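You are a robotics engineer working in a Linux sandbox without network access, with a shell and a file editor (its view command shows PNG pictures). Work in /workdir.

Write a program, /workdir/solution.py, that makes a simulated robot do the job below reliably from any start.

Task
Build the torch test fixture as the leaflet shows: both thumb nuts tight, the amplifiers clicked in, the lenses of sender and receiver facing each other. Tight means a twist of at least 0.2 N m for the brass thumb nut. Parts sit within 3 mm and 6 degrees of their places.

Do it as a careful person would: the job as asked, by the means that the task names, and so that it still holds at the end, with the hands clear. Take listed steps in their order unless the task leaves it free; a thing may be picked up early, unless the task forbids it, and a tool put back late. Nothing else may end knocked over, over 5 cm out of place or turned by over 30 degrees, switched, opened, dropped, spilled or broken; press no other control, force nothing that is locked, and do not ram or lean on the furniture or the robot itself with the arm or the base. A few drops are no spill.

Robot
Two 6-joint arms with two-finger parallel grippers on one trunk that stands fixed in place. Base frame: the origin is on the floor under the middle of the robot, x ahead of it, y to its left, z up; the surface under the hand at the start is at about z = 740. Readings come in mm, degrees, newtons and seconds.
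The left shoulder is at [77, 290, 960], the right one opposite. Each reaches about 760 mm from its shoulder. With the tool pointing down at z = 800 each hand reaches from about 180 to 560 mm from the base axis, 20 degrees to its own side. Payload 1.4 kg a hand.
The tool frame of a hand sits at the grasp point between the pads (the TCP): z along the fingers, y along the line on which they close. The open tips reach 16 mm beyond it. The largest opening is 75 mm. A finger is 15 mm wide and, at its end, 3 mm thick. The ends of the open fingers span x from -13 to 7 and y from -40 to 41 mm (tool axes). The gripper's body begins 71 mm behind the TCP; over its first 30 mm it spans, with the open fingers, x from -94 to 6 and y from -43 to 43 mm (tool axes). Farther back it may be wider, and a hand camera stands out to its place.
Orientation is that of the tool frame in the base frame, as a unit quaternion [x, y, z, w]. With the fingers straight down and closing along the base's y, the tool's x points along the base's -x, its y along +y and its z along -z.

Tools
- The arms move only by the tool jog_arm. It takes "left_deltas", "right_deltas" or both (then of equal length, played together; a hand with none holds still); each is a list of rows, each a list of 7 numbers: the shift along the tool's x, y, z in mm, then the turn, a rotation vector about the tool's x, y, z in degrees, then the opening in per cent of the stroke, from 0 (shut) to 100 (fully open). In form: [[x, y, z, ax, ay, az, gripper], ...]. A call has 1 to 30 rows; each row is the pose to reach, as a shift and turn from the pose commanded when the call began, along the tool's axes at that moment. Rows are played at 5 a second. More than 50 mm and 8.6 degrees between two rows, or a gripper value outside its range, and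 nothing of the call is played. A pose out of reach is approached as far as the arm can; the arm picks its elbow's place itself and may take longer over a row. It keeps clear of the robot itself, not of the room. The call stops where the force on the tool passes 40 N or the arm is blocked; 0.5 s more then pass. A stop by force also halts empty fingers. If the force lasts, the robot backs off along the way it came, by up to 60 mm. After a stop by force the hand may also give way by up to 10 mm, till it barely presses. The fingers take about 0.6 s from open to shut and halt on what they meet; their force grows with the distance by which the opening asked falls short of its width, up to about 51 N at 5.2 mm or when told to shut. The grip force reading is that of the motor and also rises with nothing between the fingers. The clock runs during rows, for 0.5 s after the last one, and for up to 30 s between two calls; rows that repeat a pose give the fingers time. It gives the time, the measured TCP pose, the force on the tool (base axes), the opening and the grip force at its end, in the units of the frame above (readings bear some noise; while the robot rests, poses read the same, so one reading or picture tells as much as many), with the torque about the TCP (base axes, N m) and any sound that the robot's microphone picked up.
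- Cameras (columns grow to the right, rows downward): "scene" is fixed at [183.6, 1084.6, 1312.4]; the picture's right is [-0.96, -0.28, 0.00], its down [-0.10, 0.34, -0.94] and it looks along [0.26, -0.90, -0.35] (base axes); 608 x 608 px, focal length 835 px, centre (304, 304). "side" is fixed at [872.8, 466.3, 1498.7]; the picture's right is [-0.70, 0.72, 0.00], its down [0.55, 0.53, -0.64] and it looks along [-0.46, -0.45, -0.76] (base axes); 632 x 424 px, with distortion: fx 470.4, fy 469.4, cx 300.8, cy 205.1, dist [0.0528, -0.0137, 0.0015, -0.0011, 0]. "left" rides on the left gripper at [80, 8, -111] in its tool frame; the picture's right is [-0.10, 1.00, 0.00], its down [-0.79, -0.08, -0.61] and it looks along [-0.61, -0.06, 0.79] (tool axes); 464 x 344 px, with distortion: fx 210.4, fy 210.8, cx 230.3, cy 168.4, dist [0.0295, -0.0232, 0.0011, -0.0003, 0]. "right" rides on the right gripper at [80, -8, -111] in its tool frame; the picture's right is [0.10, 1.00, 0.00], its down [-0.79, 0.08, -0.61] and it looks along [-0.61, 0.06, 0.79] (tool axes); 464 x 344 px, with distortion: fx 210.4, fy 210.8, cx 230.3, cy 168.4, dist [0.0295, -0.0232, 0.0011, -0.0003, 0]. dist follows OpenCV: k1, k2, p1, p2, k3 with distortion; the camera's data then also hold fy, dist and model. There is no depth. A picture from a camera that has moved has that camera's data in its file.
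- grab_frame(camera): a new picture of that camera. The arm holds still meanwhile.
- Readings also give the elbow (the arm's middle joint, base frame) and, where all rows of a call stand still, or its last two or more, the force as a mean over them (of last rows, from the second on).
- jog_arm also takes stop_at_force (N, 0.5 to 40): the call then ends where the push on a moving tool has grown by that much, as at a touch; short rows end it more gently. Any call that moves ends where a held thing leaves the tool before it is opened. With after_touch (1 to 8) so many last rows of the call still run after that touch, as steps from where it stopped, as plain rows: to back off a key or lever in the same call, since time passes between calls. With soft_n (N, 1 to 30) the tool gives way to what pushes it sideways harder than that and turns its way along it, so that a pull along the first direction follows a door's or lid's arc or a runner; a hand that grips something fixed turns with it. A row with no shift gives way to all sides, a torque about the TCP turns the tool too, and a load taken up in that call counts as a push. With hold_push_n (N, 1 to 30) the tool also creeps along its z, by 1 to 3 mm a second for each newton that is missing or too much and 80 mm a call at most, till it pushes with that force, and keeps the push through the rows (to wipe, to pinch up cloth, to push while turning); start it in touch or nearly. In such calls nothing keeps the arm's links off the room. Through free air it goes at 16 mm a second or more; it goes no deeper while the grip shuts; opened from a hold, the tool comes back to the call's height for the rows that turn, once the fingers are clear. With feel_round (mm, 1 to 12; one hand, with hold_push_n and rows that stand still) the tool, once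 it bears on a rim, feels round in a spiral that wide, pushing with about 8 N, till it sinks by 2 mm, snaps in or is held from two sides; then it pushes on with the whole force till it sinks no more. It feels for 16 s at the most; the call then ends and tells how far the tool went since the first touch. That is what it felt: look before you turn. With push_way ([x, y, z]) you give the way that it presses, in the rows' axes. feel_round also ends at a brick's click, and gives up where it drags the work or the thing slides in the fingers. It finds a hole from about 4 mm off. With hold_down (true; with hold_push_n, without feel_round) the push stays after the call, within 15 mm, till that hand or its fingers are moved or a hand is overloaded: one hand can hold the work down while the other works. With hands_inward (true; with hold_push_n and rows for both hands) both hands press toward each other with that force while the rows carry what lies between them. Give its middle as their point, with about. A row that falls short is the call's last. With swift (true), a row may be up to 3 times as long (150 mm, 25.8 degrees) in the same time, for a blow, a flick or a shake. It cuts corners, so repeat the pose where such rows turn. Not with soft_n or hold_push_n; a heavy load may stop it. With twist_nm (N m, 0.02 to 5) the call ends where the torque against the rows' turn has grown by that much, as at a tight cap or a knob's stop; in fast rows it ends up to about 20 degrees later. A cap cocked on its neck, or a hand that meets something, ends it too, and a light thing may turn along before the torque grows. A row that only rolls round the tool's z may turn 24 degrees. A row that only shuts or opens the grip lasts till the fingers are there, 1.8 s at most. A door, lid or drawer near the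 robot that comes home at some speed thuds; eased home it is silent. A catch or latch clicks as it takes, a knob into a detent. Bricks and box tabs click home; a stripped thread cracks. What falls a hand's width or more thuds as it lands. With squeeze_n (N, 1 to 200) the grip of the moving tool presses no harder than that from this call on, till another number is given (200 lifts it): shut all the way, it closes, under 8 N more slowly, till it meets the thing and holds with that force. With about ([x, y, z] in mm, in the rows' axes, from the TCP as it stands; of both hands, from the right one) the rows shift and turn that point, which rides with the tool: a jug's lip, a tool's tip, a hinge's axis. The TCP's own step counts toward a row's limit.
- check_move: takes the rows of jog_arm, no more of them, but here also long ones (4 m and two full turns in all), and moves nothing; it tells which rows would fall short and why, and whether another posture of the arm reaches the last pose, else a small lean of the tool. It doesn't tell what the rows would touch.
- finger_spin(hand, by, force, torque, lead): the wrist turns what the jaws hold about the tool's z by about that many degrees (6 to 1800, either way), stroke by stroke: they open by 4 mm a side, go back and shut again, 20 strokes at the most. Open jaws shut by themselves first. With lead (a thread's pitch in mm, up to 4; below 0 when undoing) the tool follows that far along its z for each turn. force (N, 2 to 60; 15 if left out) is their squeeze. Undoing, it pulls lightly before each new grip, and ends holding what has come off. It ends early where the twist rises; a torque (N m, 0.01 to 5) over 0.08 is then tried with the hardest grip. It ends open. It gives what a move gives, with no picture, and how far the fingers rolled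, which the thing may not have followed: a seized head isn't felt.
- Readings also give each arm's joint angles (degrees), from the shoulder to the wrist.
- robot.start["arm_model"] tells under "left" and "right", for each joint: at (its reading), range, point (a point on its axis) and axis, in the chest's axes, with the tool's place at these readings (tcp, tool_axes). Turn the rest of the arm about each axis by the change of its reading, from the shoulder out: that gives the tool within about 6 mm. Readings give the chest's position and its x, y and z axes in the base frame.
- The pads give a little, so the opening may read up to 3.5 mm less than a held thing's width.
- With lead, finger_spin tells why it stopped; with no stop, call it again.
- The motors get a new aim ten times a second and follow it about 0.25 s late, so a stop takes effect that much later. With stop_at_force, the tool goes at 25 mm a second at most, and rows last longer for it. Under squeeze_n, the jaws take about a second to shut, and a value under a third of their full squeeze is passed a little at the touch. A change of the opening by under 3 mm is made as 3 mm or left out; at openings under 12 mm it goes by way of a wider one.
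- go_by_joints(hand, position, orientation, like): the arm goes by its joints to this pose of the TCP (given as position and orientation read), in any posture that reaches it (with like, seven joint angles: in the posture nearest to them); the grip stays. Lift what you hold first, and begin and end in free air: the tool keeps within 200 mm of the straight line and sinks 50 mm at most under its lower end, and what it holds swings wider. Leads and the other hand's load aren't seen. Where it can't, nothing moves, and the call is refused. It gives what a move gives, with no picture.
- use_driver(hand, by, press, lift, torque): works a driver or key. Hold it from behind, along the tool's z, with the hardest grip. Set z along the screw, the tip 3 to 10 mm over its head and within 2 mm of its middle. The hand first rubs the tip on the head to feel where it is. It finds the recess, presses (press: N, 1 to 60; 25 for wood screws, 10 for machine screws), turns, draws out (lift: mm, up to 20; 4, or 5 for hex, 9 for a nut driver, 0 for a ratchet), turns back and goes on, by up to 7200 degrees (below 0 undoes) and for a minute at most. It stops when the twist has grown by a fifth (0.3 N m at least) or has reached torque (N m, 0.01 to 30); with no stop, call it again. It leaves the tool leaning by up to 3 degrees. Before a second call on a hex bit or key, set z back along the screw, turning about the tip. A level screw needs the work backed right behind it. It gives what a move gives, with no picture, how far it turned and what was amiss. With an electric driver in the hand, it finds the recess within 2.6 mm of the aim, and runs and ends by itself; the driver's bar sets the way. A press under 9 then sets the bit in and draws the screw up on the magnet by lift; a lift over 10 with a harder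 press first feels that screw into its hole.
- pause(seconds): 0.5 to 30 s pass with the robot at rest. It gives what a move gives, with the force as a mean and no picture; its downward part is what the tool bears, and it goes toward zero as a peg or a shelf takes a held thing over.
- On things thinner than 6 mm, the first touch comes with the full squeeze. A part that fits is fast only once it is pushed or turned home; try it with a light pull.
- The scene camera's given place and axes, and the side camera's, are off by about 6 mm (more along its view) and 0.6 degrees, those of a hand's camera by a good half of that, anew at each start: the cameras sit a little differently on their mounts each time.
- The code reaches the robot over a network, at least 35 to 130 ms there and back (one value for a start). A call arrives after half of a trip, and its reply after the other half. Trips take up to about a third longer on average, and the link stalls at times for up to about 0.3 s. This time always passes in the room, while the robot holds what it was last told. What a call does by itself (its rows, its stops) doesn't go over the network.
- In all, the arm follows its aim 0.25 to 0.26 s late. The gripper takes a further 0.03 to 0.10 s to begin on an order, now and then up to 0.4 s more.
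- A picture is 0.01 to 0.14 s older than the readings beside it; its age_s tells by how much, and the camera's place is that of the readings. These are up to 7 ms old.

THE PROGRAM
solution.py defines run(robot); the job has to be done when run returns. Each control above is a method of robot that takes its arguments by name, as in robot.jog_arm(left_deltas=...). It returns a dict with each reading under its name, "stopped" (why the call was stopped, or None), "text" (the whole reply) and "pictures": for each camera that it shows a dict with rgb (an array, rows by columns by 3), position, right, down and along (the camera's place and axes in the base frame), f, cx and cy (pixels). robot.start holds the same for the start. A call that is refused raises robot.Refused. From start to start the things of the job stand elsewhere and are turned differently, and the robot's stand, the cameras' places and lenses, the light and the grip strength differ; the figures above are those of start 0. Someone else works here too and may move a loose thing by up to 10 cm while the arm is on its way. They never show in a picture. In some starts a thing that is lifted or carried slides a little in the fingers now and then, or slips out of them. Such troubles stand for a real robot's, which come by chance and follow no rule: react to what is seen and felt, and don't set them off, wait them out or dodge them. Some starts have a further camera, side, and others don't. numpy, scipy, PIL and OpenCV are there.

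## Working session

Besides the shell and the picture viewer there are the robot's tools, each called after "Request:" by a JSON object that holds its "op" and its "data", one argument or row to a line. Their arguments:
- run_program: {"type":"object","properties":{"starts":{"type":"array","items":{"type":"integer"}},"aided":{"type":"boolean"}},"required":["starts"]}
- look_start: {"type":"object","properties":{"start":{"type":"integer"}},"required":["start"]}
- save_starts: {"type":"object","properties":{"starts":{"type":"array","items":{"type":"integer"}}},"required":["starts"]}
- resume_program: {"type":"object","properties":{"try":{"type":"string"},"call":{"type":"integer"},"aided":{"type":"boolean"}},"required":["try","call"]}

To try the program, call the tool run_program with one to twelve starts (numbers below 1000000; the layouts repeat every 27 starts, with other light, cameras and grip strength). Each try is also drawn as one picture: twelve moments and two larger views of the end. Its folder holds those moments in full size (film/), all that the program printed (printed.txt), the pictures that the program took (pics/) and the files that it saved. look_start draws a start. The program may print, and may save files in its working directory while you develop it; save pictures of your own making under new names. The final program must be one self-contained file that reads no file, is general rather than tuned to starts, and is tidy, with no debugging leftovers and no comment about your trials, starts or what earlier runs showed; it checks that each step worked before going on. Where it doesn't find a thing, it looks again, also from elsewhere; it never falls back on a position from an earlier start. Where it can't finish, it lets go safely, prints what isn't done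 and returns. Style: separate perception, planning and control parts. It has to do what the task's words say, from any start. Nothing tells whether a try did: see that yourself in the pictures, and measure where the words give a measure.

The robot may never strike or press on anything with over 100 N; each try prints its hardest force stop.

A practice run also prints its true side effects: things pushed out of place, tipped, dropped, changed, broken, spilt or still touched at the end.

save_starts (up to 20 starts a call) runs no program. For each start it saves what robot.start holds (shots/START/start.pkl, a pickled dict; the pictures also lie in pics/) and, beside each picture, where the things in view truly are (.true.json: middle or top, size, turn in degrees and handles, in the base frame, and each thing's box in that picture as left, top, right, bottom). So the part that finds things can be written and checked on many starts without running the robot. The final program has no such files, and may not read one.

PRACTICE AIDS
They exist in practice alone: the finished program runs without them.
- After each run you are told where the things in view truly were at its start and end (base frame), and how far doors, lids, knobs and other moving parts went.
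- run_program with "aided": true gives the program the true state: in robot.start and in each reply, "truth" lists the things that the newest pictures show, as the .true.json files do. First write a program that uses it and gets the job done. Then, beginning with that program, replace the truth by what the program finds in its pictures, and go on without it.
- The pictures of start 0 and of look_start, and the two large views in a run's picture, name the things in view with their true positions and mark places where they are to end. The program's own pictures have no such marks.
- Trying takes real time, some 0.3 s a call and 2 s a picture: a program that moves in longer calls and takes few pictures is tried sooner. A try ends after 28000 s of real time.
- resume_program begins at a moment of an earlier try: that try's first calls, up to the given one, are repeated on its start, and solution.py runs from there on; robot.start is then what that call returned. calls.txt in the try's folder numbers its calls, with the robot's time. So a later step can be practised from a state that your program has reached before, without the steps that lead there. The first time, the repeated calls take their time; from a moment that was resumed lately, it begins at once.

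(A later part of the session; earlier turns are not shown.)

```bash
cd /workdir && cat src/g_plan.py
```

```text
# ----------------------------------------------------------------------------
# Planning: grasps, regrasps and ways through the air
# ----------------------------------------------------------------------------
FINGER_ROOM, HOVER, MOVE_COST = 12.0, 30.0, 1.5
TALLEST_LOOSE = 845.0
LOWEST_BALLS = [0, 3, 40, 43, 80, 84, 85, 89, 98]


def ball_gaps(hand, tools, openings, scene, enough=12.0):
    """The room between the scene and each ball of the gripper at each pose, as far as it is less than enough."""
    centres, gaps = apply(tools, gripper_balls(hand, openings)), np.empty((len(tools), len(RADII)))
    for balls in (RADII < 20, RADII >= 20):
        gaps[:, balls] = scene.distance(centres[:, balls], enough + RADII[balls].max()) - RADII[balls]
    return np.minimum(gaps, enough)


def tilt_of(tools):
    return angle_between(tools[..., :3, 2], -EZ)


def way_out(tools):
    """The steepest direction in which open fingers slide off a part."""
    return unit(EZ - tools[..., :3, 1] * tools[..., 2:3, 1])


def posture_costs(arm, tools):
    """How awkward each tool pose is for an arm: inf where it is out of reach."""
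    q = arm.calibration.rough_joints(tools)
    room = np.minimum(joint_room(q), joint_room(arm.calibration.rough_joints(shifted(tools, HOVER * EZ))) + 2)
    reach_left = UPPER_ARM * FOREARM / (UPPER_ARM + FOREARM) * (1 - np.cos(np.radians(q[..., 2] - ELBOW_BEND)))
    cost = (0.5 * (tilt_of(tools) / 45) ** 2 + 0.6 * np.clip(1 - room / 16, 0, 1) ** 2 + 0.1 * (q[..., 5] / 100) ** 2
            + 1.3 * np.exp(-reach_left / 13) + arm.wariness(q))
    return np.where(room > 2.5, cost, np.inf)


@dataclass(eq=False)
class Spot:
    """A pose of a part, with the cost of holding it there by each hand, symmetry and grasp."""
    pose: np.ndarray
    tools: np.ndarray
    costs: np.ndarray
    checked: bool = False

    def tool(self, hand, grasp):
        return self.tools[np.argmin(self.costs[hand, :, grasp]), grasp]


class GraspPlanner:
    """Finds the cheapest chain of grasps that takes a part to a seat, by way of rests on the mat if need be.

    If a hand holds the part, its grasp comes first among all, and is allowed a tighter fit."""

    def __init__(self, arms, bench, part, last_resorts=False):
        self.arms, self.bench, self.kind = arms, bench, part.kind
        usable = (self.kind.penalties < LAST_RESORT) | last_resorts
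        self.grasps, self.penalties = self.kind.grasps[usable], self.kind.penalties[usable]
        self.widths, self.allowances = self.kind.widths[usable], np.zeros(usable.sum())
        for arm in arms:
            if arm.held is part:
                self.grasps, self.penalties = np.r_[[inverse(arm.in_hand)], self.grasps], np.r_[0, self.penalties]
                self.widths, self.allowances = np.r_[arm.opening - 3, self.widths], np.r_[2.0, self.allowances]
        self.openings, scene = np.minimum(self.widths + FINGER_ROOM, 74), bench.shape(part)
        is_floor = np.isin(scene.material, (MATERIAL["table"], MATERIAL["mat"]))
        self.floor, self.things = scene[is_floor], scene[~is_floor]

    def spot(self, place, floor=TABLE_TOP):
        """Rates all grasps at a pose by reach, by their height over a level floor and by how the weight twists them."""
        tools = place @ self.kind.symmetries[:, None] @ self.grasps
        costs = np.full((len(self.arms),) + tools.shape[:2], np.inf)
        symmetry, grasp = np.nonzero(tools[..., 2, 2] < -0.42)
        balls = apply(tools[symmetry, grasp], gripper_balls("left", self.openings)[:, LOWEST_BALLS][grasp])
        gaps = balls[..., 2] - RADII[LOWEST_BALLS] - floor - np.where(FINGERS[LOWEST_BALLS], 0, 3)
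        clear = gaps.min(1, initial=50) + self.allowances[grasp] > 0
        symmetry, grasp = symmetry[clear], grasp[clear]
        held = tools[symmetry, grasp]
        levers = np.sum(np.cross(place[:3, 3] - (held @ pose(PAD_CENTRE))[:, :3, 3], EZ) * held[:, :3, 1], 1)
        for cost, arm in zip(costs, self.arms):
            cost[symmetry, grasp] = (posture_costs(arm, held) + self.penalties[grasp] / 2
                                     + (levers * self.kind.weight / 70) ** 2)
        return Spot(place, tools, costs)

    def check(self, spot):
        """Adds what the things round a spot cost to its grasps."""
        for cost, arm in zip(spot.costs, self.arms):
            symmetry, grasp = np.nonzero(np.isfinite(cost))
            tools, openings = spot.tools[symmetry, grasp], self.openings[grasp]
            floor = ball_gaps(arm.hand, tools, openings, self.floor) - np.where(FINGERS, 0, 4)
            things = ball_gaps(arm.hand, tools, openings, self.things, 16.0) - np.where(FINGERS, 0.5, 4)
            aslant = (np.abs(tools[:, 2, 1]) > 0.15) & (things.min(1, initial=50) > -2)
            leaving = shifted(tools[aslant], 20 * way_out(tools[aslant]))
            things[aslant] = np.minimum(things[aslant], ball_gaps(arm.hand, leaving, openings[aslant], self.things))
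            floor, things = floor.min(1, initial=50), things.min(1, initial=50)
            cost[symmetry, grasp] += np.where(np.minimum(floor, things) + self.allowances[grasp] > 0, 0.3 * np.exp(
                -np.maximum(floor, 0) / 1.5) + 1.2 * np.exp(-np.maximum(things, 0) / 3), np.inf)
        spot.checked = True

    def rests(self):
        """Spots on clear stretches of the mat, for each way up and each heading of the part."""
        points = np.mgrid[-170:51:20, -260:261:20, MAT_TOP + 12:MAT_TOP + 13].reshape(3, -1).T
        room, spots = self.things.distance(points, 90.0), []
        merit = np.where(room > np.linalg.norm(self.kind.skin[:, :2], axis=1).max() + 14, room, -np.inf)
        between = np.mean([arm.calibration.stand[:3, 3] for arm in self.arms], 0) + 340 * EX
        merit = merit - 0.15 * np.linalg.norm((points - between)[:, :2], axis=1)
        for _ in range(4):
            point = points[np.argmax(merit)]
            if not np.isfinite(merit.max()):
                break
            merit[np.linalg.norm(points - point, axis=1) < 85] = -np.inf
            for rest in self.kind.rests:
                upright = abs(rest[2, 2]) > 0.9
                height = MAT_TOP - self.kind.shape.at(pose(rotation=rest)).lowest()
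                for yaw in [0] if upright and self.kind.is_round else range(0, 360, 20):
                    place = pose((*point[:2], height), about(2, yaw) @ rest)
                    if self.things.distance(apply(place, self.kind.skin)).min() > 8:
                        spots.append(self.spot(place, MAT_TOP))
                        spots[-1].costs += 0.4 * (self.kind.is_round and not upright)
        return spots

    def chain(self, start, spots):
        """The cheapest way from a start on to spots[0], as (cost, [(hand, grasp, spot)])."""
        while True:
            costs = np.array([spot.costs.min(1).ravel() for spot in spots])
            to_go, following = costs[0] + MOVE_COST, np.zeros(costs.shape[1], int)
            for _ in range(3):
                via = costs + (costs + to_go).min(1)[:, None] + MOVE_COST
                following, to_go = np.where(via.min(0) < to_go, via.argmin(0), following), np.minimum(to_go, via.min(0))
            here, moves = start.costs.min(1).ravel(), []
            total = np.min(here + to_go)
            if not np.isfinite(total):
                return total, []
            while not moves or moves[-1][2] is not spots[0]:
                held = np.argmin(here + to_go)
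                moves.append((*divmod(held, len(self.grasps)), spots[following[held]]))
                here = costs[following[held]]
            unchecked = {spot for spot in [start] + [move[2] for move in moves] if not spot.checked}
            if not unchecked:
                return total, moves
            for spot in unchecked:
                self.check(spot)

    def route(self, start, seat):
        """The cost and the moves from a start to a seat, and the seat's spot."""
        goal = self.spot(self.bench.goal(seat))
        goal.costs += np.maximum(tilt_of(goal.tools) - seat.steepest, 0) / 4
        cost, moves = self.chain(start, [goal])
        if cost > 2 * MOVE_COST + 1:
            cost, moves = self.chain(start, [goal] + self.rests())
        return cost, moves, goal


@dataclass
class Pick:
    """The first grasp of a part on the way to its seat, and the cost of the whole way."""
    cost: float
    arm: object
    tool: np.ndarray
    width: float


def plan_pick(arms, bench, part, seat):
    for last_resorts in (False, True):
        planner = GraspPlanner(arms, bench, part, last_resorts)
        start = planner.spot(part.pose)
        cost, moves, _ = planner.route(start, seat)
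        if moves:
            hand, grasp, _ = moves[0]
            return Pick(cost, arms[hand], start.tool(hand, grasp), planner.widths[grasp])
    return None


def plan_place(arms, bench, arm, seat):
    """The pose to take a held part to next, and whether that is its seat; None if there is no way on."""
    for last_resorts in (False, True):
        planner = GraspPlanner(arms, bench, arm.held, last_resorts)
        start = Spot(None, None, np.full((len(arms), 1, len(planner.grasps)), np.inf), checked=True)
        start.costs[arms.index(arm), 0, 0] = 0
        _, moves, goal = planner.route(start, seat)
        if moves:
            hand, grasp, spot = moves[0]
            return spot.tool(hand, grasp) @ arm.in_hand, spot is goal
    return None


def plan_rest(bench, arm):
    """A pose on the mat in which the held part can be left; None if there is none."""
    planner = GraspPlanner([arm], bench, arm.held)
    for spot in sorted(planner.rests(), key=lambda spot: spot.costs[0, :, 0].min())[:20]:
        planner.check(spot)
        if np.isfinite(spot.costs[0, :, 0].min()):
            return spot.tool(0, 0) @ arm.in_hand
    return None


def plan_stroke(arms, bench, nut):
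    """The arm, its first pose about the nut's middle, and the sweep of the longest easy stroke clockwise."""
    planner, best = GraspPlanner(arms, bench, nut), (0, None)
    spot = planner.spot(pose(nut.position))
    planner.check(spot)
    for arm, costs in zip(arms, spot.costs):
        for length in range(2, 14):
            stretches = np.mean([np.roll(costs, k, 0) for k in range(length + 1)], 0)
            first = np.unravel_index(np.argmin(stretches), stretches.shape)
            merit = np.log(length) + 3 - stretches[first]
            if merit > best[0]:
                best = merit, (arm, shifted(spot.tools[first], -nut.position), length * 360 / len(NUT.symmetries))
    return best[1]


def easing(steps):
    """Shares of a way, one a row, that speed up and slow down smoothly and take about so many rows at top speed."""
    count = int(steps) + 2
    speed = np.minimum(np.minimum(np.arange(count) + 0.5, count - np.arange(count) - 0.7), 1.5)
    return np.cumsum(speed) / speed.sum()


def eased(start, end, step):
    """Postures from start to end, one a row; step is the top speed in mm."""
    tools = tool_at(np.linspace(start, end, 5))
    twists = twist_between(tools[:-1], tools[1:])
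    length = max(np.linalg.norm(twists[:, :3], axis=1).sum(), 5.5 * np.linalg.norm(twists[:, 3:], axis=1).sum())
    return start + np.outer(easing(length / step), end - start)


def way_room(arm, postures, scene, opening=None):
    """The least room between the scene and the gripper, with what it holds, at each posture."""
    tools = arm.calibration.tool(postures, 0)
    room = ball_gaps(arm.hand, tools, np.full(len(tools), opening or arm.opening), scene, 32.0).min(1)
    if arm.held:
        room = np.minimum(room, scene.distance(apply(tools @ arm.in_hand, arm.held.kind.skin)).min(1))
    return room


def plan_hover(arm, tool, scene, opening=None, least=20):
    """The posture least far off a tool pose that gives the hand room, if it can be with the elbow as at that pose."""
    final, postures = arm.calibration.joints(tool, 0), []
    for height in range(least, least + 111, 8):
        target = shifted(tool, height * EZ + (0 if arm.held else min(height, 30) * (way_out(tool) - EZ)))
        q = arm.posture_for(target, free=LIGHT_JOINTS, weights=(1, 1, 1, 0.1, 0.1, 0.1), start=final)
        if np.linalg.norm(twist_between(arm.calibration.tool(q, 0), target)) > 3.5:
            q = arm.posture_for(target, start=final)
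        postures.append((way_room(arm, q[None], scene, opening)[0] - 0.04 * height, q))
        if postures[-1][0] > 11:
            break
    return max(postures, key=lambda posture: posture[0])[1]


def plan_way(arm, goal, scene, opening=None):
    """Corner postures for a way to a goal posture that keeps clear of the scene; None if there is none.

    On a long way, an empty hand passes over all that may stand loose on the table."""
    ends, best = np.array([arm.q, goal]), (-np.inf, None)
    opening, end_tools = max(opening or 0, arm.opening), tool_at(ends)
    end_room, levels = way_room(arm, ends, scene, opening) - 1, end_tools[:, 2, 3]
    is_long = np.linalg.norm(np.diff(end_tools[:, :2, 3], axis=0)) > 60 and not arm.held
    lowest = max(levels.min(), (TALLEST_LOOSE + 25 - arm.calibration.stand[2, 3]) if is_long else -np.inf)
    for rise, pull in ((0, 0), (20, 0), (40, 0), (65, 0), (95, 0), (110, 60), (160, 40), (200, 110)):
        tools = shifted(end_tools, np.outer(np.maximum(lowest + rise - levels, 0), EZ)
                        - pull * unit(end_tools[:, :3, 3] * (1, 1, 0)))
        corners = np.array([ends[0], *np.clip(joints_for(tools), JOINT_LOW, JOINT_HIGH), goal])
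        postures = np.concatenate([eased(a, b, 9.0) for a, b in zip(corners, corners[1:])])
        away = np.linalg.norm((tool_at(postures)[:, None, :2, 3] - end_tools[:, :2, 3]), axis=2)
        wanted = np.minimum(28, (np.minimum(end_room, 14) + 0.5 * away).min(1))
        room = way_room(arm, postures, scene, opening)
        if np.min(room - wanted) > best[0] and room.min() > min(end_room.min() - 2, 6):
            best = np.min(room - wanted), corners[1:]
        if best[0] > 0:
            break
    return best[1]


def plan_view(arm, point, distance, scene, keep_out, earlier=()):
    """The cost and posture of a clear look at a point, unlike the earlier directions of view; None if there is none."""
    bearing = point - arm.calibration.stand[:3, 3]
    yaw, tilt, stretch = np.mgrid[-105:106:15, -40:51:10, 1:1.7:0.2].reshape(3, -1)
    rotations = about(2, np.degrees(np.arctan2(bearing[1], bearing[0])) + yaw) @ about(1, -tilt) @ DOWN
    mount = arm.calibration.camera_in_tool
    sights = rotations @ mount[:3, :3] @ unit((0, -0.38, 1))
    tools = pose(point - sights * distance * stretch[:, None] - rotations @ mount[:3, 3], rotations)
    postures, eyes = arm.calibration.rough_joints(tools), apply(tools, mount[None, :3, 3])[:, 0]
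    lines = point + (eyes - point)[:, None] * np.linspace(0.25, 1, 12)[:, None]
    good = np.flatnonzero((joint_room(postures) > 6) & (scene.distance(lines).min(1) > 8))
    good = good[way_room(arm, postures[good], keep_out) > 15] if len(good) else good
    if not len(good):
        return np.inf, None
    costs = 3 * (stretch - 1) + ((angle_between(sights, -EZ) - 35) / 35) ** 2 + np.abs(postures - arm.q).max(1) / 300
    costs += 2 * arm.wariness(postures)
    for sight in earlier:
        costs += 1.5 * np.exp(-(angle_between(sights, sight) / 30) ** 2)
    best = good[np.argmin(costs[good])]
    return costs[best], postures[best]
```

```bash
cd /workdir && cat src/h_control.py src/i_workplace.py
```

```text
# ----------------------------------------------------------------------------
# Control: moving a soft arm with sticky joints
# ----------------------------------------------------------------------------
ROW_TIME, JOINT_LAG = 0.2, np.array([0.04, 0.04, 0.04, 0.25, 0.25, 0.25])
DROOP = np.array([0, 0.15, 0.25, 0, 0, 0])
SHAKE = np.array([1.9, 1.9, -1.7, -1.7, 1.45, 1.45, -1.25, -1.25, 1.1, 1.1, 0])
FULL_OPENING, FULL_SQUEEZE = 75.0, 200


class Trouble(Exception):
    """A step did not work out; the message says how."""


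class Stopped(Trouble):
    """A move was cut short or refused by the robot."""


class Arm:
    """One arm: its readings, its motors' aim, and what its gripper holds."""

    def __init__(self, robot, hand):
        self.robot, self.hand, self.partner = robot, hand, None
        self.q, self.heading = read_joints(hand, robot.start), np.zeros(6)
        self.aim, self.grip, self.heard = None, FULL_OPENING, ""
        self.held, self.in_hand, self.load, self.sag = None, None, 0.0, np.zeros(6)
        self.mishaps = []
        mount = inverse(shifted(tool_at(self.q), foot(hand))) @ View(robot.start["pictures"][hand]).given
        self.calibration = Calibration(pose(foot(hand)), mount)
        self.read(robot.start)

    @property
    def tool(self):
        return self.calibration.tool(self.q, self.heading)

    def wariness(self, postures):
        """A cost for postures near those in which something has gone wrong."""
        return sum(1.5 * np.exp(-np.sum((postures - q) ** 2, -1) / 18 ** 2) for q in self.mishaps)

    def read(self, reply):
        q = read_joints(self.hand, reply)
        self.heading = np.where(np.abs(q - self.q) > 0.25, np.sign(q - self.q), self.heading)
        self.q, self.opening, self.moment = q, reply[self.hand + "_opening"], np.array(reply[self.hand + "_moment"])
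        self.angles, self.heard = reply[self.hand + "_joint angles"], self.heard + str(reply.get("heard") or "")
        if self.held:
            self.held.pose = self.tool @ self.in_hand

    def send(self, control, **arguments):
        """Calls one of the robot's controls. After a stop, the aims of both arms are unknown."""
        try:
            reply = getattr(self.robot, control)(**arguments)
        except self.robot.Refused as refusal:
            raise Stopped(f"refused: {refusal}") from None
        self.read(reply)
        self.partner.read(reply)
        if reply["stopped"]:
            self.aim = self.partner.aim = None
            raise Stopped(reply["stopped"])

    def take_aim(self, rise=0.0):
        """Sets the motors' aim to a known posture, where the arm stands or a little above."""
        q = np.clip(joints_for(shifted(tool_at(self.q), rise * EZ)), JOINT_LOW + 1, JOINT_HIGH - 1)
        tool = shifted(tool_at(q), foot(self.hand))
        self.send("go_by_joints", hand=self.hand, position=tool[:3, 3].tolist(), like=self.angles,
                  orientation=Rotation.from_matrix(tool[:3, :3]).as_quat().tolist())
        self.aim = q

    def jog(self, moves, grips, **options):
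        rows = np.c_[moves[:, :3, 3], turn_vector(moves[:, :3, :3]), np.clip(grips / FULL_OPENING, 0, 1) * 100]
        self.grip = grips[-1]
        self.send("jog_arm", **{self.hand + "_deltas": rows.tolist()}, **options)

    def play(self, aims, grips=None, **options):
        """Plays one aim a row, with more rows where a step would be too long."""
        if self.aim is None:
            self.take_aim()
        aims = np.r_[[self.aim], np.clip(aims, JOINT_LOW - 0.5, JOINT_HIGH + 0.5)]
        tools = tool_at(aims)
        steps = twist_between(tools[:-1], tools[1:])
        cuts = 1 + np.maximum(np.linalg.norm(steps[:, :3], axis=1) // 46, np.linalg.norm(steps[:, 3:], axis=1) // 8.2)
        grips = np.repeat(np.broadcast_to(self.grip if grips is None else grips, len(steps)), cuts.astype(int))
        aims = np.concatenate([np.linspace(a, b, int(n) + 1)[1:] for a, b, n in zip(aims, aims[1:], cuts)])
        for chunk in np.array_split(np.arange(len(aims)), (len(aims) + 29) // 30):
            self.jog(inverse(tool_at(self.aim)) @ tool_at(aims[chunk]), grips[chunk], **options)
            self.aim = aims[chunk[-1]]

    def set_grip(self, opening, squeeze=FULL_SQUEEZE):
        self.jog(np.array([pose(), pose()]), np.array([opening, opening], float), squeeze_n=squeeze)

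    def bearing(self, q, force, point):
        """What to add to the aim at a posture for a point of the tool to press down with a force."""
        slopes = self.calibration.jacobian(q, apply(self.calibration.tool(q, 0), point))
        return -force * np.degrees(slopes[2]) / 1000 / STIFFNESS

    def support(self, q):
        """What to add to the aim at a posture for the arm to stay there with its load."""
        return self.sag - DROOP + (self.bearing(q, -self.load, self.in_hand[:3, 3]) if self.load else 0)

    def follow(self, way, grips=None, extra=0.0, **options):
        """Leads the joints along a way, one posture a row, far enough ahead to overcome their friction and lag."""
        steps = np.diff(np.r_[[self.q], way], axis=0)
        leading = way + np.clip(steps / 0.01, -1, 1) * drag(way) + np.array([self.support(q) for q in way]) + extra
        aims = np.r_[leading + steps * JOINT_LAG / ROW_TIME, leading[-1:], [way[-1] + self.support(way[-1]) + extra]]
        self.play(aims, None if grips is None else np.where(np.arange(len(aims)) < len(way) / 2, *grips), **options)

    def glide(self, corners, speed=32.0, grip=None):
        """Moves through corner postures, changing the grip half way; speed is in mm a row."""
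        corners = np.r_[[self.q], corners]
        ways = [eased(a, b, speed) for a, b in zip(corners, corners[1:]) if np.abs(b - a).max() > 0.01]
        self.mishaps.append(corners[-1])
        self.follow(np.concatenate(ways or [corners[-1:]]), None if grip is None else (self.grip, grip))
        if np.abs(self.q - corners[-1]).max() > 3.5:
            self.settle()
        if np.abs(self.q - corners[-1]).max() > 3.5:
            self.take_aim()
            self.follow(eased(self.q, corners[-1], 6))
        if np.abs(self.q - corners[-1]).max() > 5:
            self.aim = None
            raise Stopped("the arm did not arrive")
        self.mishaps.pop()

    def settle(self):
        """Waits until the joints have stopped creeping."""
        for _ in range(4):
            q = self.q
            self.send("pause", seconds=0.5)
            if np.abs(self.q - q).max() < 0.15:
                break

    def posture_for(self, target, point=np.zeros(3), free=ALL_JOINTS, weights=(1, 1, 1, 1, 1, 1), start=None):
        """The posture that brings the tool, above all a point of it, nearest to a target by some of the joints."""
        q, weights = np.clip(self.q if start is None else start, JOINT_LOW, JOINT_HIGH), np.array(weights, float)
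        for _ in range(8):
            heading = np.where(np.abs(q - self.q) > 0.25, np.sign(q - self.q), self.heading)
            now = self.calibration.tool(q, heading) @ pose(point)
            slopes = self.calibration.jacobian(q, now[:3, 3]) * weights[:, None] * free
            step = np.linalg.solve(slopes.T @ slopes + 1e-4 * np.eye(6),
                                   slopes.T @ (twist_between(now, target @ pose(point)) * weights))
            q = q + step / max(1, np.abs(step).max() / 12)
            free, q = free & (q >= JOINT_LOW) & (q <= JOINT_HIGH), np.clip(q, JOINT_LOW, JOINT_HIGH)
            if np.abs(step).max() < 0.02:
                break
        return q

    def error(self, target, point=np.zeros(3)):
        return twist_between(self.tool @ pose(point), target @ pose(point))

    def reach(self, target, point=np.zeros(3), speed=8.0):
        """Goes a short way to a target. The elbow, which sticks and slips most, stays put unless it is needed."""
        q = self.posture_for(target, point, LIGHT_JOINTS, (1, 1, 1, 0.2, 0.2, 0.5))
        miss = twist_between(self.calibration.tool(q, self.heading) @ pose(point), target @ pose(point))
        self.glide([q if np.linalg.norm(miss) < 2.2 else self.posture_for(target, point)], speed)

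    def rise(self, height, point=np.zeros(3), speed=5.0):
        """Raises or lowers a point of the tool by the shoulder alone."""
        self.glide([self.posture_for(shifted(self.tool, height * EZ), point, SHOULDER, (0, 0, 1, 0, 0, 0))], speed)

    def trim(self, target, point=np.zeros(3), tolerance=0.6, span=0.0, tries=3):
        """Brings a point of the tool, and a span either side of it, over its target by shaking the wrist into place."""
        for _ in range(tries):
            error = self.error(target, point)
            if np.hypot(np.linalg.norm(error[:2]), span * np.radians(error[5])) < tolerance:
                break
            q = self.posture_for(target, point, WRIST_JOINTS, (1, 1, 0.02, 0.05, 0.05, 0.3 + span / 57))
            self.play(q + self.support(q) + np.outer(SHAKE, drag(q) * WRIST_JOINTS * np.where(q > self.q, 1, -1)))
            short = np.clip(q - self.q, -1, 1) * WRIST_JOINTS
            self.sag += 0.8 * (short - np.clip(short, -0.15, 0.15)) * bool(self.held)

    def line(self, shift, point, step):
        """Postures that carry a point of the tool along a straight line."""
        start, way, length = self.tool, [self.q], np.linalg.norm(shift)
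        for share in np.linspace(0, 1, int(length / step) + 2)[1:]:
            way.append(self.posture_for(shifted(start, share * shift), point, LIGHT_JOINTS if length < 15 else ALL_JOINTS,
                                        (1, 1, 1, 0.15, 0.15, 0.3), way[-1]))
        return np.array(way[1:])

    def circle(self, tool, centre, angles):
        """Postures that swing a tool pose round the upright through a centre."""
        return self.calibration.joints(pose(centre, about(2, angles)) @ shifted(tool, -centre), 0)

    def work_down(self, way, force, point, sway, twirl=0.7):
        """Follows a way while pressing down and circling the wrist, which eases a part into its fit."""
        rows, change = np.arange(len(way)), way[-1] - self.q
        circle = np.c_[np.zeros((len(way), 3)), np.cos(rows * np.pi / 2), np.sin(rows * np.pi / 2),
                       twirl * np.cos(rows * np.pi / 3)] * np.reshape(sway, (-1, 1))
        heading = np.where(SHOULDER, 1, np.sign(change) * (np.abs(change) > 0.3) * ~WRIST_JOINTS)
        aims = (way + self.support(way[-1]) + drag(way) * heading
                + np.outer(np.minimum((rows + 1) / 2, 1) * force, self.bearing(way[-1], 1, point)))
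        self.play(np.r_[aims + circle, aims[-1:]])

    def relax(self):
        """Takes all push and lift off what the hand touches."""
        self.play([self.q - DROOP])

    def let_go(self, opening):
        self.held, self.load, self.sag = None, 0.0, np.zeros(6)
        if self.aim is None:
            self.set_grip(opening)
        else:
            self.play(np.tile(self.q - DROOP, (4, 1)), np.repeat([self.grip, opening], 2))
# ----------------------------------------------------------------------------
# Control: getting about over the bench and looking for things
# ----------------------------------------------------------------------------
PARKED, OVERLOOK = np.array([15.0, -35, 100, 80, 0, 0]), np.array([-35.0, 5, 95, 75, 0, -10])
SURVEY = ((-40, 60), (-190, 60), (-190, 200), (-120, 330), (40, 330), (110, 200), (110, 60), (-60, 200))
UNSEEN = box(0, 0, 700, 1100, TABLE_TOP, TALLEST_LOOSE, "room")
LEAFLET_ZONE = box(270, 0, 300, 600, TABLE_TOP, 1000, "room")


class Workplace:
    """The bench, the arms and the eyes together. One arm works at a time, while the other is folded away."""

    def __init__(self, robot):
        self.bench, self.arms = Bench(), [Arm(robot, hand) for hand in HANDS]
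        self.arms[0].partner, self.arms[1].partner = self.arms[::-1]
        self.eyes, self.keep_out = Eyes(robot, self.bench, self.arms), [UNSEEN, LEAFLET_ZONE]

    def scene(self, arm):
        """All that an arm has to keep clear of."""
        folded = apply(arm.partner.calibration.stand, tool_at(self.parked(arm.partner))[:3, 3])
        return union([self.bench.shape(arm.held), cylinder(*folded[:2], 220, folded[2] - 30, 1400, "room")] + self.keep_out)

    @staticmethod
    def parked(arm):
        return PARKED * (HANDS[arm.hand], 1, 1, 1, 1, 1)

    def is_parked(self, arm):
        return np.abs(arm.q - self.parked(arm)).max() < 8

    def park(self, arm):
        if not self.is_parked(arm):
            self.travel(arm, self.parked(arm))

    def travel(self, arm, posture, opening=None):
        self.park(arm.partner)
        corners = plan_way(arm, posture, self.scene(arm), opening)
        if corners is None:
            raise Trouble("there is no clear way")
        arm.glide(corners, 26 if arm.held else 34, opening)

    def withdraw(self, arm):
        """Lifts a hand clear of what is round it."""
        arm.glide([plan_hover(arm, arm.tool, self.scene(arm))], 10)

    def back_off(self):
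        """Gets the hands clear after a move that was cut short."""
        for arm in self.arms:
            if not self.is_parked(arm):
                if arm.aim is None:
                    arm.take_aim(20)
                self.withdraw(arm)

    def face(self, point, distance, earlier=(), arms=None):
        """Brings a hand's camera to a new view of a point, and returns that arm; None if no view can be had."""
        unseen = [UNSEEN] * any(part.lost and part.kind.radius > 30 for part in self.bench.parts)
        sights, plans = [unit(point - view.eye) for view in earlier if view.camera in HANDS], []
        for arm in arms or self.arms:
            cost, posture = plan_view(arm, point, distance, self.bench.shape(*self.bench.parts),
                                      union([self.scene(arm)] + unseen), sights)
            plans.append((cost + 0.7 * self.is_parked(arm), arm, posture))
        _, arm, posture = min(plans, key=lambda plan: plan[0])
        if posture is None:
            return None
        try:
            self.travel(arm, posture, FULL_OPENING)
        except Trouble:
            self.back_off()
            return None
        return arm

    def views_of(self, point, distance, count):
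        """Views of a point from several sides, and those from the cameras of the room."""
        views = []
        for _ in range(count):
            arm = self.face(point, distance, views)
            views += [self.eyes.look(arm.hand)] if arm else []
        return views + [self.eyes.look(camera) for camera in self.eyes.fixed]

    def survey(self, arm, take, earlier=()):
        """Views of an arm's half of the bench."""
        views = []
        for x, y in SURVEY:
            point = np.array([x, y * HANDS[arm.hand], MAT_TOP + 15])
            if self.face(point, 255, views[-2:] + sharpest(earlier, point, 2), [arm]):
                views.append(take(arm.hand))
        return views

    def find_fixture(self):
        """The fixture's pose in the base frame, as the cameras of the room show it, or else those of the hands."""
        for camera in self.eyes.room_cameras + list(HANDS):
            arm = self.eyes.arms.get(camera)
            if arm:
                arm.glide([OVERLOOK * (HANDS[camera], 1, 1, 1, 1, 1)])
            fixture = self.eyes.find_fixture(camera)
            if arm:
                arm.glide([self.parked(arm)])
            if fixture is not None:
                return fixture
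        raise Trouble("the fixture's base is not in sight")

    def set_up(self):
        """Finds the fixture, learns the errors of arms and cameras, and takes stock of all on the bench."""
        for arm in self.arms:
            arm.glide([self.parked(arm)], 40, FULL_OPENING)
        fixture = self.find_fixture()
        for arm in self.arms:
            arm.calibration.first_stand = inverse(fixture) @ pose(foot(arm.hand))
        self.bench.obstacles.append(ROBOT_STAND.at(inverse(fixture)))
        views = self.eyes.calibrate_room_cameras(fixture)
        for arm in self.arms:
            own = self.survey(arm, self.eyes.grab)
            if not self.eyes.calibrate(arm, own):
                own += self.survey(arm, self.eyes.grab, own)
                if not self.eyes.calibrate(arm, own):
                    raise Trouble(f"the {arm.hand} hand's camera does not make out the fixture")
            views += own
        self.bench.obstacles.append(find_leaflet(views))
        self.keep_out = []
        for part in self.bench.parts:
            sightings = Finder(views, self.bench.shape(), part.kind).search(BENCH_AREA)
            if sightings and sightings[0].belief > LEAST_BELIEF:
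                part.accept(sightings[0])
        for part in self.bench.parts:
            if part.lost or part.belief < SURE_BELIEF and not self.confirm(part):
                self.find(part, views)

    def study(self, part, count):
        """Takes close views of a part from new sides, until it is sure how it lies; False if it is not there."""
        views, sighting = [], None
        for _ in range(count):
            arm = self.face(part.position, 150, views + sharpest(part.views, part.position, 1))
            views += [self.eyes.look(arm.hand)] if arm else []
            sighting = self.eyes.sight(part, views)
            if sighting and sighting.belief > SURE_BELIEF and sighting.lead > CLEAR_LEAD:
                break
        if sighting and sighting.belief > LEAST_BELIEF:
            part.accept(sighting)
        return bool(sighting) and sighting.belief > LEAST_BELIEF

    def confirm(self, part):
        """Whether a closer look bears out a doubtful sighting."""
        if not self.study(part, 3) or part.belief < FAIR_BELIEF:
            part.lose()
        return not part.lost

    def find(self, part, views=()):
        """Looks for a lost part round where it was last, then all over the bench; False if it is nowhere."""
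        def among(views, area):
            for sighting in Finder(views, self.bench.shape(), part.kind).search(area, 5)[:3]:
                if sighting.belief > LEAST_BELIEF - 0.1:
                    part.accept(sighting)
                    if self.confirm(part):
                        return True
            return False

        if views and among(views, BENCH_AREA):
            return True
        if part.pose is not None and not views:
            middle = np.r_[part.position[:2], MAT_TOP]
            if among(self.views_of(middle, 260, 3), middle[:2] + np.array([[-135], [135]])):
                return True
        views = [view for arm in self.arms for view in self.survey(arm, self.eyes.look, views)]
        self.park(self.arms[1])
        return among(views + [self.eyes.look(camera) for camera in self.eyes.fixed], BENCH_AREA + [[-30], [30]])
```

```bash
cd /workdir && cat src/j_skills.py src/k_job.py
```

```text
# ----------------------------------------------------------------------------
# Control: picking, placing, fitting and fastening
# ----------------------------------------------------------------------------
PECKS = ([(0.0, 0.0)] * 2 + [1.7 * about(2, angle)[:2, 0] for angle in (0, 180, 90, 270)]
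         + [3.0 * about(2, angle)[:2, 0] for angle in (45, 225, 135, 315)])
STAND_OFF, SEAT_PLAY = 7.0, 0.7
THREAD_LENGTH, THREAD_PITCH, NUT_TWIST = 6.0, 1.0, 0.28
RUNNING_SQUEEZE, TIGHTENING_SQUEEZE = 22, 40


def is_near(kind, a, b, shift, angle):
    offset, turned = kind.offset(a, b)
    return np.linalg.norm(offset) < shift and turned < angle


def pinched(tool, planned, place):
    """How a part sits in the hand once the pads have centred and squared it; planned is the tool pose aimed at."""
    aimed, in_hand = inverse(tool) @ planned @ pose(PAD_CENTRE), inverse(tool) @ place
    return pose(aimed[:3, 3] * (1, 0, 1), swing(aimed[:3, 1], EY)) @ pose(-aimed[:3, 3]) @ in_hand


class Hands:
    """The things that a hand does to a part. Each checks its outcome and raises Trouble if that is amiss."""

    def __init__(self, workplace):
        self.place, self.bench, self.eyes, self.arms = workplace, workplace.bench, workplace.eyes, workplace.arms

    def hover_over(self, part, seat):
        """Brings a hand over a part, ready for the grasp that suits the part as it is seen from there."""
        for _ in range(4):
            if part.lead < CLEAR_LEAD:
                self.place.study(part, 3)
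            pick, planned = plan_pick(self.arms, self.bench, part, seat), part.pose
            if pick is None:
                raise Trouble(f"no hand can get hold of the {part.kind.name}")
            arm, opening = pick.arm, min(pick.width + FINGER_ROOM, FULL_OPENING)
            self.place.travel(arm, plan_hover(arm, pick.tool, self.place.scene(arm), opening), opening)
            views = self.eyes.look_round(arm)
            sighting = self.eyes.sight(part, [views[0].taken_as_exact()] + views[1:])
            if sighting and sighting.belief > FAIR_BELIEF:
                part.accept(sighting)
                part.lead = max(part.lead, CLEAR_LEAD * (len(part.views) > 5))
                if is_near(part.kind, planned, part.pose, 5, 9):
                    tools = part.pose @ part.kind.symmetries @ inverse(planned) @ pick.tool
                    return replace(pick, tool=min(tools, key=lambda t: np.linalg.norm(twist_between(t, pick.tool))))
            elif not self.place.confirm(part):
                raise Trouble(f"the {part.kind.name} is not where it was")
        raise Trouble(f"the {part.kind.name} looks different each time")

    @staticmethod
    def close_in(arm, tool):
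        """Takes the open fingers from above a tool pose down to it."""
        out = way_out(tool)
        height = (arm.tool[2, 3] - tool[2, 3]) / out[2]
        if height > 36:
            arm.reach(shifted(tool, 28 * out), PAD_CENTRE, 12)
        arm.trim(shifted(tool, (arm.tool[2, 3] - tool[2, 3]) / out[2] * out), PAD_CENTRE, tolerance=2.0, tries=2)
        for _ in range(3):
            arm.reach(tool, PAD_CENTRE)
            error = arm.error(tool, PAD_CENTRE)[:3] @ tool[:3, :3]
            if np.all(np.abs(error) < (2.0, 3.0, 1.8)):
                break
        arm.relax()
        if np.any(np.abs(error) > (5, 6.5, 5)):
            arm.mishaps.append(arm.posture_for(tool))
            raise Trouble("the fingers do not get down to the part")

    def pick(self, part, seat):
        """Takes up a part, and returns the arm that holds it."""
        pick = self.hover_over(part, seat)
        arm = pick.arm
        self.close_in(arm, pick.tool)
        tool = arm.tool
        arm.set_grip(0)
        part.views, part.seat, part.fastened = [], None, False
        if not pick.width - 4 < arm.opening < pick.width + 2.5:
            part.lead = 0
            arm.mishaps.append(arm.q)
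            raise Trouble(f"the fingers did not close on the {part.kind.name} as they should")
        arm.held, arm.in_hand, arm.load = part, pinched(tool, pick.tool, part.pose), part.kind.weight
        self.place.withdraw(arm)
        self.check_hold(arm, [self.eyes.look(arm.hand)])
        return arm

    def check_hold(self, arm, views):
        if arm.opening < 5:
            raise Trouble(f"the {arm.held.kind.name} has slipped out of the hand")
        in_hand = self.eyes.sight_held(arm, views)
        if in_hand is not None:
            arm.in_hand, arm.held.pose = in_hand, arm.tool @ in_hand

    def carry(self, arm, home, height):
        """Takes the held part to above a pose and looks; False if it has shifted so far that it needs a new plan."""
        in_hand, base = arm.in_hand, self.bench.base
        tool = shifted(home, height * EZ) @ inverse(in_hand)
        self.place.travel(arm, plan_hover(arm, tool, self.place.scene(arm), least=12))
        self.check_hold(arm, self.eyes.look_round(arm))
        return is_near(arm.held.kind, in_hand, arm.in_hand, 4, 6) and is_near(PLATE, base, self.bench.base, 4, 2)

    def deliver(self, arm, seat):
        """Takes the held part to its seat, or to a rest on the mat from which it can be taken up better."""
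        for _ in range(4):
            plan, goal = plan_place(self.arms, self.bench, arm, seat), self.bench.goal(seat)
            if plan is None:
                break
            home, is_seat = plan
            if self.carry(arm, home, seat.travel if is_seat else 0):
                return self.fit(arm, seat, inverse(goal) @ home) if is_seat else self.set_down(arm, home)
        self.put_aside(arm)

    def put_aside(self, arm):
        home = plan_rest(self.bench, arm)
        if home is None:
            raise Trouble(f"there is no room to put the {arm.held.kind.name} down")
        self.carry(arm, home, 0)
        self.set_down(arm, home)

    def set_down(self, arm, home):
        part, point = arm.held, arm.in_hand[:3, 3]
        tool = home @ inverse(arm.in_hand)
        arm.reach(shifted(tool, 5 * EZ), point)
        for _ in range(3):
            arm.rise(arm.error(tool, point)[2] - 1.5, point, 2)
            if arm.error(tool, point)[2] > -0.8:
                break
        self.release(arm, pose(np.r_[part.position[:2], home[2, 3]], home[:3, :3]))
        sighting = self.eyes.sight(part, self.eyes.look_round(arm))
        if sighting and sighting.belief > FAIR_BELIEF:
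            part.accept(sighting)
        elif not self.place.confirm(part):
            raise Trouble(f"the {part.kind.name} did not stay where it was put down")

    def release(self, arm, place):
        """Opens the fingers as far as there is room, leaving the part at a pose, and withdraws."""
        part, openings = arm.held, np.minimum(arm.opening + np.array([14.0, 11, 8.5, 6.5]), FULL_OPENING)
        gaps = ball_gaps(arm.hand, np.array([arm.tool] * 4), openings, self.bench.shape(part))[:, FINGERS].min(1)
        arm.let_go(openings[np.argmax(gaps > min(gaps.max() - 0.5, 1.5))])
        part.pose = place
        self.place.withdraw(arm)

    def fit(self, arm, seat, symmetry):
        """Works the held part into its seat, lets go, and checks that it sits there."""
        part = arm.held
        for count, offset in enumerate(PECKS):
            if count and count % 2 == 0:
                self.place.withdraw(arm)
                self.check_hold(arm, self.eyes.look_round(arm))
            home = self.bench.goal(seat) @ symmetry
            mouth = apply(arm.in_hand @ inverse(home), home[:3, 3] + part.kind.bottom * EZ)
            entry = shifted(home @ inverse(arm.in_hand), (*offset, seat.travel))
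            if self.peck(arm, entry, mouth) and self.sink(arm, seat, entry, mouth):
                self.release(arm, shifted(home, THREAD_LENGTH * (part.kind is NUT) * EZ))
                return self.check_seat(part, seat, self.eyes.look_round(arm))
            arm.relax()
            arm.glide(arm.line((arm.error(entry, mouth)[2] + 5) * EZ, mouth, 99)[-1:], 6)
        part.lead = 0
        arm.mishaps.append(arm.q)
        self.place.withdraw(arm)
        self.put_aside(arm)
        raise Trouble(f"the {part.kind.name} does not go in")

    @staticmethod
    def peck(arm, entry, mouth):
        """Sets a part's mouth on its seat's and rubs it round there; whether it has sunk in."""
        slope = arm.calibration.jacobian(arm.q, apply(entry, mouth))[:3, 1]
        slope /= slope[2]
        for _ in range(3):
            arm.reach(shifted(entry, STAND_OFF * slope), mouth, 6)
            error = arm.error(shifted(entry, STAND_OFF * slope), mouth)
            if abs(error[2]) < 2.2 and np.linalg.norm(error[:2]) < 5:
                break
        arm.trim(shifted(entry, -arm.error(entry, mouth)[2] * slope), mouth, span=75 * (arm.held.kind is PLATE))
        arm.rise(arm.error(entry, mouth)[2] - 2, mouth, 2)
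        arm.work_down(np.tile(arm.q, (12, 1)), 2.5, mouth, np.linspace(1.5, 3.5, 12))
        return arm.error(entry, mouth)[2] > 2.2

    @staticmethod
    def sink(arm, seat, entry, mouth):
        """Eases a part that has entered its seat down to the bottom; whether it has got far enough to be let go."""
        travel = seat.travel - THREAD_LENGTH * (seat.kind is NUT)
        for force in (3, 4, 6, 8):
            depth = arm.error(entry, mouth)[2]
            way = arm.line(-max(travel - depth, 0.5) * EZ, mouth, 2.5)
            arm.work_down(np.r_[way, np.tile(way[-1], (5, 1))], force, mouth, 1.8)
            gained, depth = arm.error(entry, mouth)[2] - depth, arm.error(entry, mouth)[2]
            if depth > travel - 1.5 or gained < 0.5 and force > 3:
                break
        if depth < min(travel - 2.5, max(0.5 * travel, 6)):
            return False
        return Hands.click_in(arm, mouth) if seat.kind is AMPLIFIER else True

    @staticmethod
    def click_in(arm, mouth):
        """Lets an amplifier find its feet in its slot, grips it anew and presses until it is heard to click."""
        arm.relax()
        arm.heard = ""
        arm.set_grip(arm.opening + 8)
        arm.set_grip(0)
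        for force in (9, 13, 17, 21, 25):
            arm.work_down(np.tile(arm.q, (6, 1)), force, mouth, 1.0)
            arm.held.fastened = "snap" in arm.heard or "click" in arm.heard
            if arm.held.fastened:
                break
        return arm.held.fastened

    def check_seat(self, part, seat, views):
        """Gives a part its seat if it is seen there, from a second side if need be."""
        def is_seated():
            shift, angle = part.kind.offset(self.bench.goal(seat), part.pose)
            height = THREAD_LENGTH * (part.kind is NUT and not part.fastened)
            return np.linalg.norm(shift[:2]) < 3.5 and -3.5 < shift[2] < height + 2.8 and angle < 5.5

        part.seat, part.views, expected = seat, [], part.pose
        sighting = self.eyes.sight(part, views)
        if sighting and sighting.belief > LEAST_BELIEF:
            part.accept(sighting)
        if not (sighting and sighting.belief > LEAST_BELIEF and is_seated()):
            part.pose = expected
            if not self.place.study(part, 3):
                part.lose()
            if part.lost or not is_seated():
                part.seat, part.fastened = None, False
                raise Trouble(f"the {part.kind.name} does not sit in its place")
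        goal = self.bench.goal(seat)[:3, 3]
        play = np.clip(0.6 * (part.position - goal)[:2], -SEAT_PLAY, SEAT_PLAY)
        part.pose = pose(np.r_[goal[:2] + play, expected[2, 3]], expected[:3, :3])

    def tighten(self, nut):
        """Runs a nut down its stud in strokes, until it twice in a row resists with the twist asked for."""
        seat, turned, stalled = nut.seat, 0.0, False
        while not nut.fastened:
            if turned > 360 * (THREAD_LENGTH / THREAD_PITCH + 4):
                raise Trouble("the thumb nut does not come tight")
            stroke, position = plan_stroke(self.arms, self.bench, nut), nut.position
            if stroke is None:
                raise Trouble("no hand can turn the thumb nut")
            arm, grasp, sweep = stroke
            opening, angle = NUT.widths[0] + FINGER_ROOM, 0.0
            self.place.travel(arm, plan_hover(arm, shifted(grasp, position), self.place.scene(arm), opening), opening)
            self.eyes.look_round(arm)
            self.close_in(arm, shifted(grasp, nut.position))
            for count in range(int(np.ceil(1250 / sweep))):
                if count:
                    self.swing_back(arm, shifted(grasp, nut.position), nut.position, angle)
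                angle, stalls = self.stroke(arm, nut, *((min(sweep, 45), 3) if stalled else (sweep, 7)))
                nut.fastened, turned, stalled = stalled and stalls and angle < 25, turned + angle, stalls
                if nut.fastened:
                    break
            self.place.withdraw(arm)
            self.check_seat(nut, seat, self.eyes.look_round(arm))

    def stroke(self, arm, nut, sweep, pace):
        """Grips a nut and turns it at a pace in degrees a row; returns the angle, and whether the nut stopped it."""
        opening, thread_left = arm.grip, nut.position[2] - self.bench.goal(nut.seat)[2, 3]
        is_running = thread_left > THREAD_PITCH * (0.6 + sweep / 360)
        arm.set_grip(0, RUNNING_SQUEEZE if is_running else TIGHTENING_SQUEEZE)
        if not NUT.widths[0] - 4 < arm.opening < NUT.widths[0] + 2.5:
            raise Trouble("the fingers did not close on the thumb nut as they should")
        start, stalls = arm.tool, False
        try:
            arm.follow(arm.circle(start, nut.position, -sweep * easing(sweep / pace)),
                       extra=arm.bearing(arm.q, 0.8, PAD_CENTRE), **({} if is_running else {"twist_nm": NUT_TWIST}))
        except Stopped as stop:
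            stalls = "torque" in str(stop)
            if not stalls:
                raise
        angle = (30 - twist_between(start, arm.tool)[5]) % 360 - 30
        nut.pose = shifted(nut.pose, -min(THREAD_PITCH * angle / 360, thread_left) * EZ)
        arm.let_go(opening)
        return angle, stalls

    @staticmethod
    def swing_back(arm, tool, centre, angle):
        """Takes the open fingers back round a nut, by an angle, to the tool pose at which a stroke begins."""
        arm.follow(arm.circle(tool, centre, angle * (easing(abs(angle) / 7.5) - 1)))
        for _ in range(2):
            if np.any(np.abs(arm.error(tool, PAD_CENTRE)[:3] @ tool[:3, :3]) > (2.5, 3.0, 2.5)):
                arm.reach(tool, PAD_CENTRE)
# ----------------------------------------------------------------------------
# The job: the leaflet's steps in their order
# ----------------------------------------------------------------------------
ATTEMPTS = 12


class Job:
    def __init__(self, robot):
        self.place, self.seats = Workplace(robot), leaflet_steps()
        self.bench, self.arms, self.hands = self.place.bench, self.place.arms, Hands(self.place)

    def is_done(self, seat):
        part = self.bench.occupant(seat)
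        return bool(part) and (part.fastened or seat.kind not in (NUT, AMPLIFIER))

    def choose(self, seat):
        """The loose part that is easiest to get to a seat."""
        def cost(part):
            pick = plan_pick(self.arms, self.bench, part, seat)
            in_the_way = np.linalg.norm((part.position - self.bench.goal(seat)[:3, 3])[:2]) < 25
            return (pick.cost if pick else 50) - 100 * in_the_way

        loose = [part for part in self.bench.parts if part.kind is seat.kind and not part.seat]
        found = [part for part in loose if not part.lost or self.place.find(part)]
        if not found:
            raise Trouble(f"the {seat.kind.name} is nowhere to be seen")
        return found[0] if len(found) == 1 else min(found, key=cost)

    def work_on(self, seat):
        """Does the next thing that a seat needs."""
        part = self.bench.occupant(seat)
        if part and seat.kind is NUT:
            return self.hands.tighten(part)
        arm = next((arm for arm in self.arms if arm.held), None) or self.hands.pick(self.choose(seat), seat)
        self.hands.deliver(arm, seat)

    def recover(self):
        """Gets the hands clear after trouble, and notes a part that has left the hand."""
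        for arm in self.arms:
            part = arm.held
            if part and arm.opening < 5:
                part.lose()
            if arm.grip == 0 and (not part or part.lost):
                arm.let_go(min(max(arm.opening + FINGER_ROOM, 30), FULL_OPENING))
        self.place.back_off()

    def check_host(self, seat):
        """Makes sure that the post or holder which is to carry a part still stands in its place."""
        host = self.bench.occupant(seat.host)
        if host and host.kind is not PLATE and not any(arm.held for arm in self.arms):
            self.hands.check_seat(host, seat.host, [])

    def inspect(self):
        """Looks over the parts on top of the finished fixture; one that has left its place reopens its step."""
        hosts = [seat.host for seat in self.seats]
        views = [view for middle in ((0, 50, 800), (0, -100, 815))
                 for view in self.place.views_of(apply(self.bench.base, middle), 200, 1)]
        for seat in self.seats:
            if seat not in hosts and seat.kind not in (BUFFER, NUT):
                self.hands.check_seat(self.bench.occupant(seat), seat, views)

    def build(self):
        attempts, troubled = collections.Counter(), False
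        while True:
            seat = next((seat for seat in self.seats if not self.is_done(seat)), None)
            attempts[seat] += 1
            if attempts[seat] > ATTEMPTS:
                raise Trouble(f"the {seat.kind.name} could not be fitted" if seat else "the last look does not succeed")
            try:
                if troubled:
                    self.recover()
                if seat is None:
                    return self.inspect()
                if troubled:
                    self.check_host(seat)
                troubled = False
                self.work_on(seat)
            except Trouble as trouble:
                print("Trying again:", trouble)
                troubled = True

    def finish(self):
        """Leaves nothing in the hands and the hands clear."""
        self.recover()
        for arm in self.arms:
            if arm.held:
                self.hands.put_aside(arm)
        for arm in sorted(self.arms, key=self.place.is_parked):
            self.place.park(arm)


def run(robot):
    job = Job(robot)
    try:
        job.place.set_up()
        job.build()
    except Trouble as trouble:
        print("Stopping:", trouble)
    try:
        job.finish()
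    except Trouble as trouble:
        print("Could not clear away:", trouble)
    missing = [seat.kind.name for seat in job.seats if not job.is_done(seat)]
    print("Not done: " + ", ".join(missing) if missing else "The fixture is built.")
```

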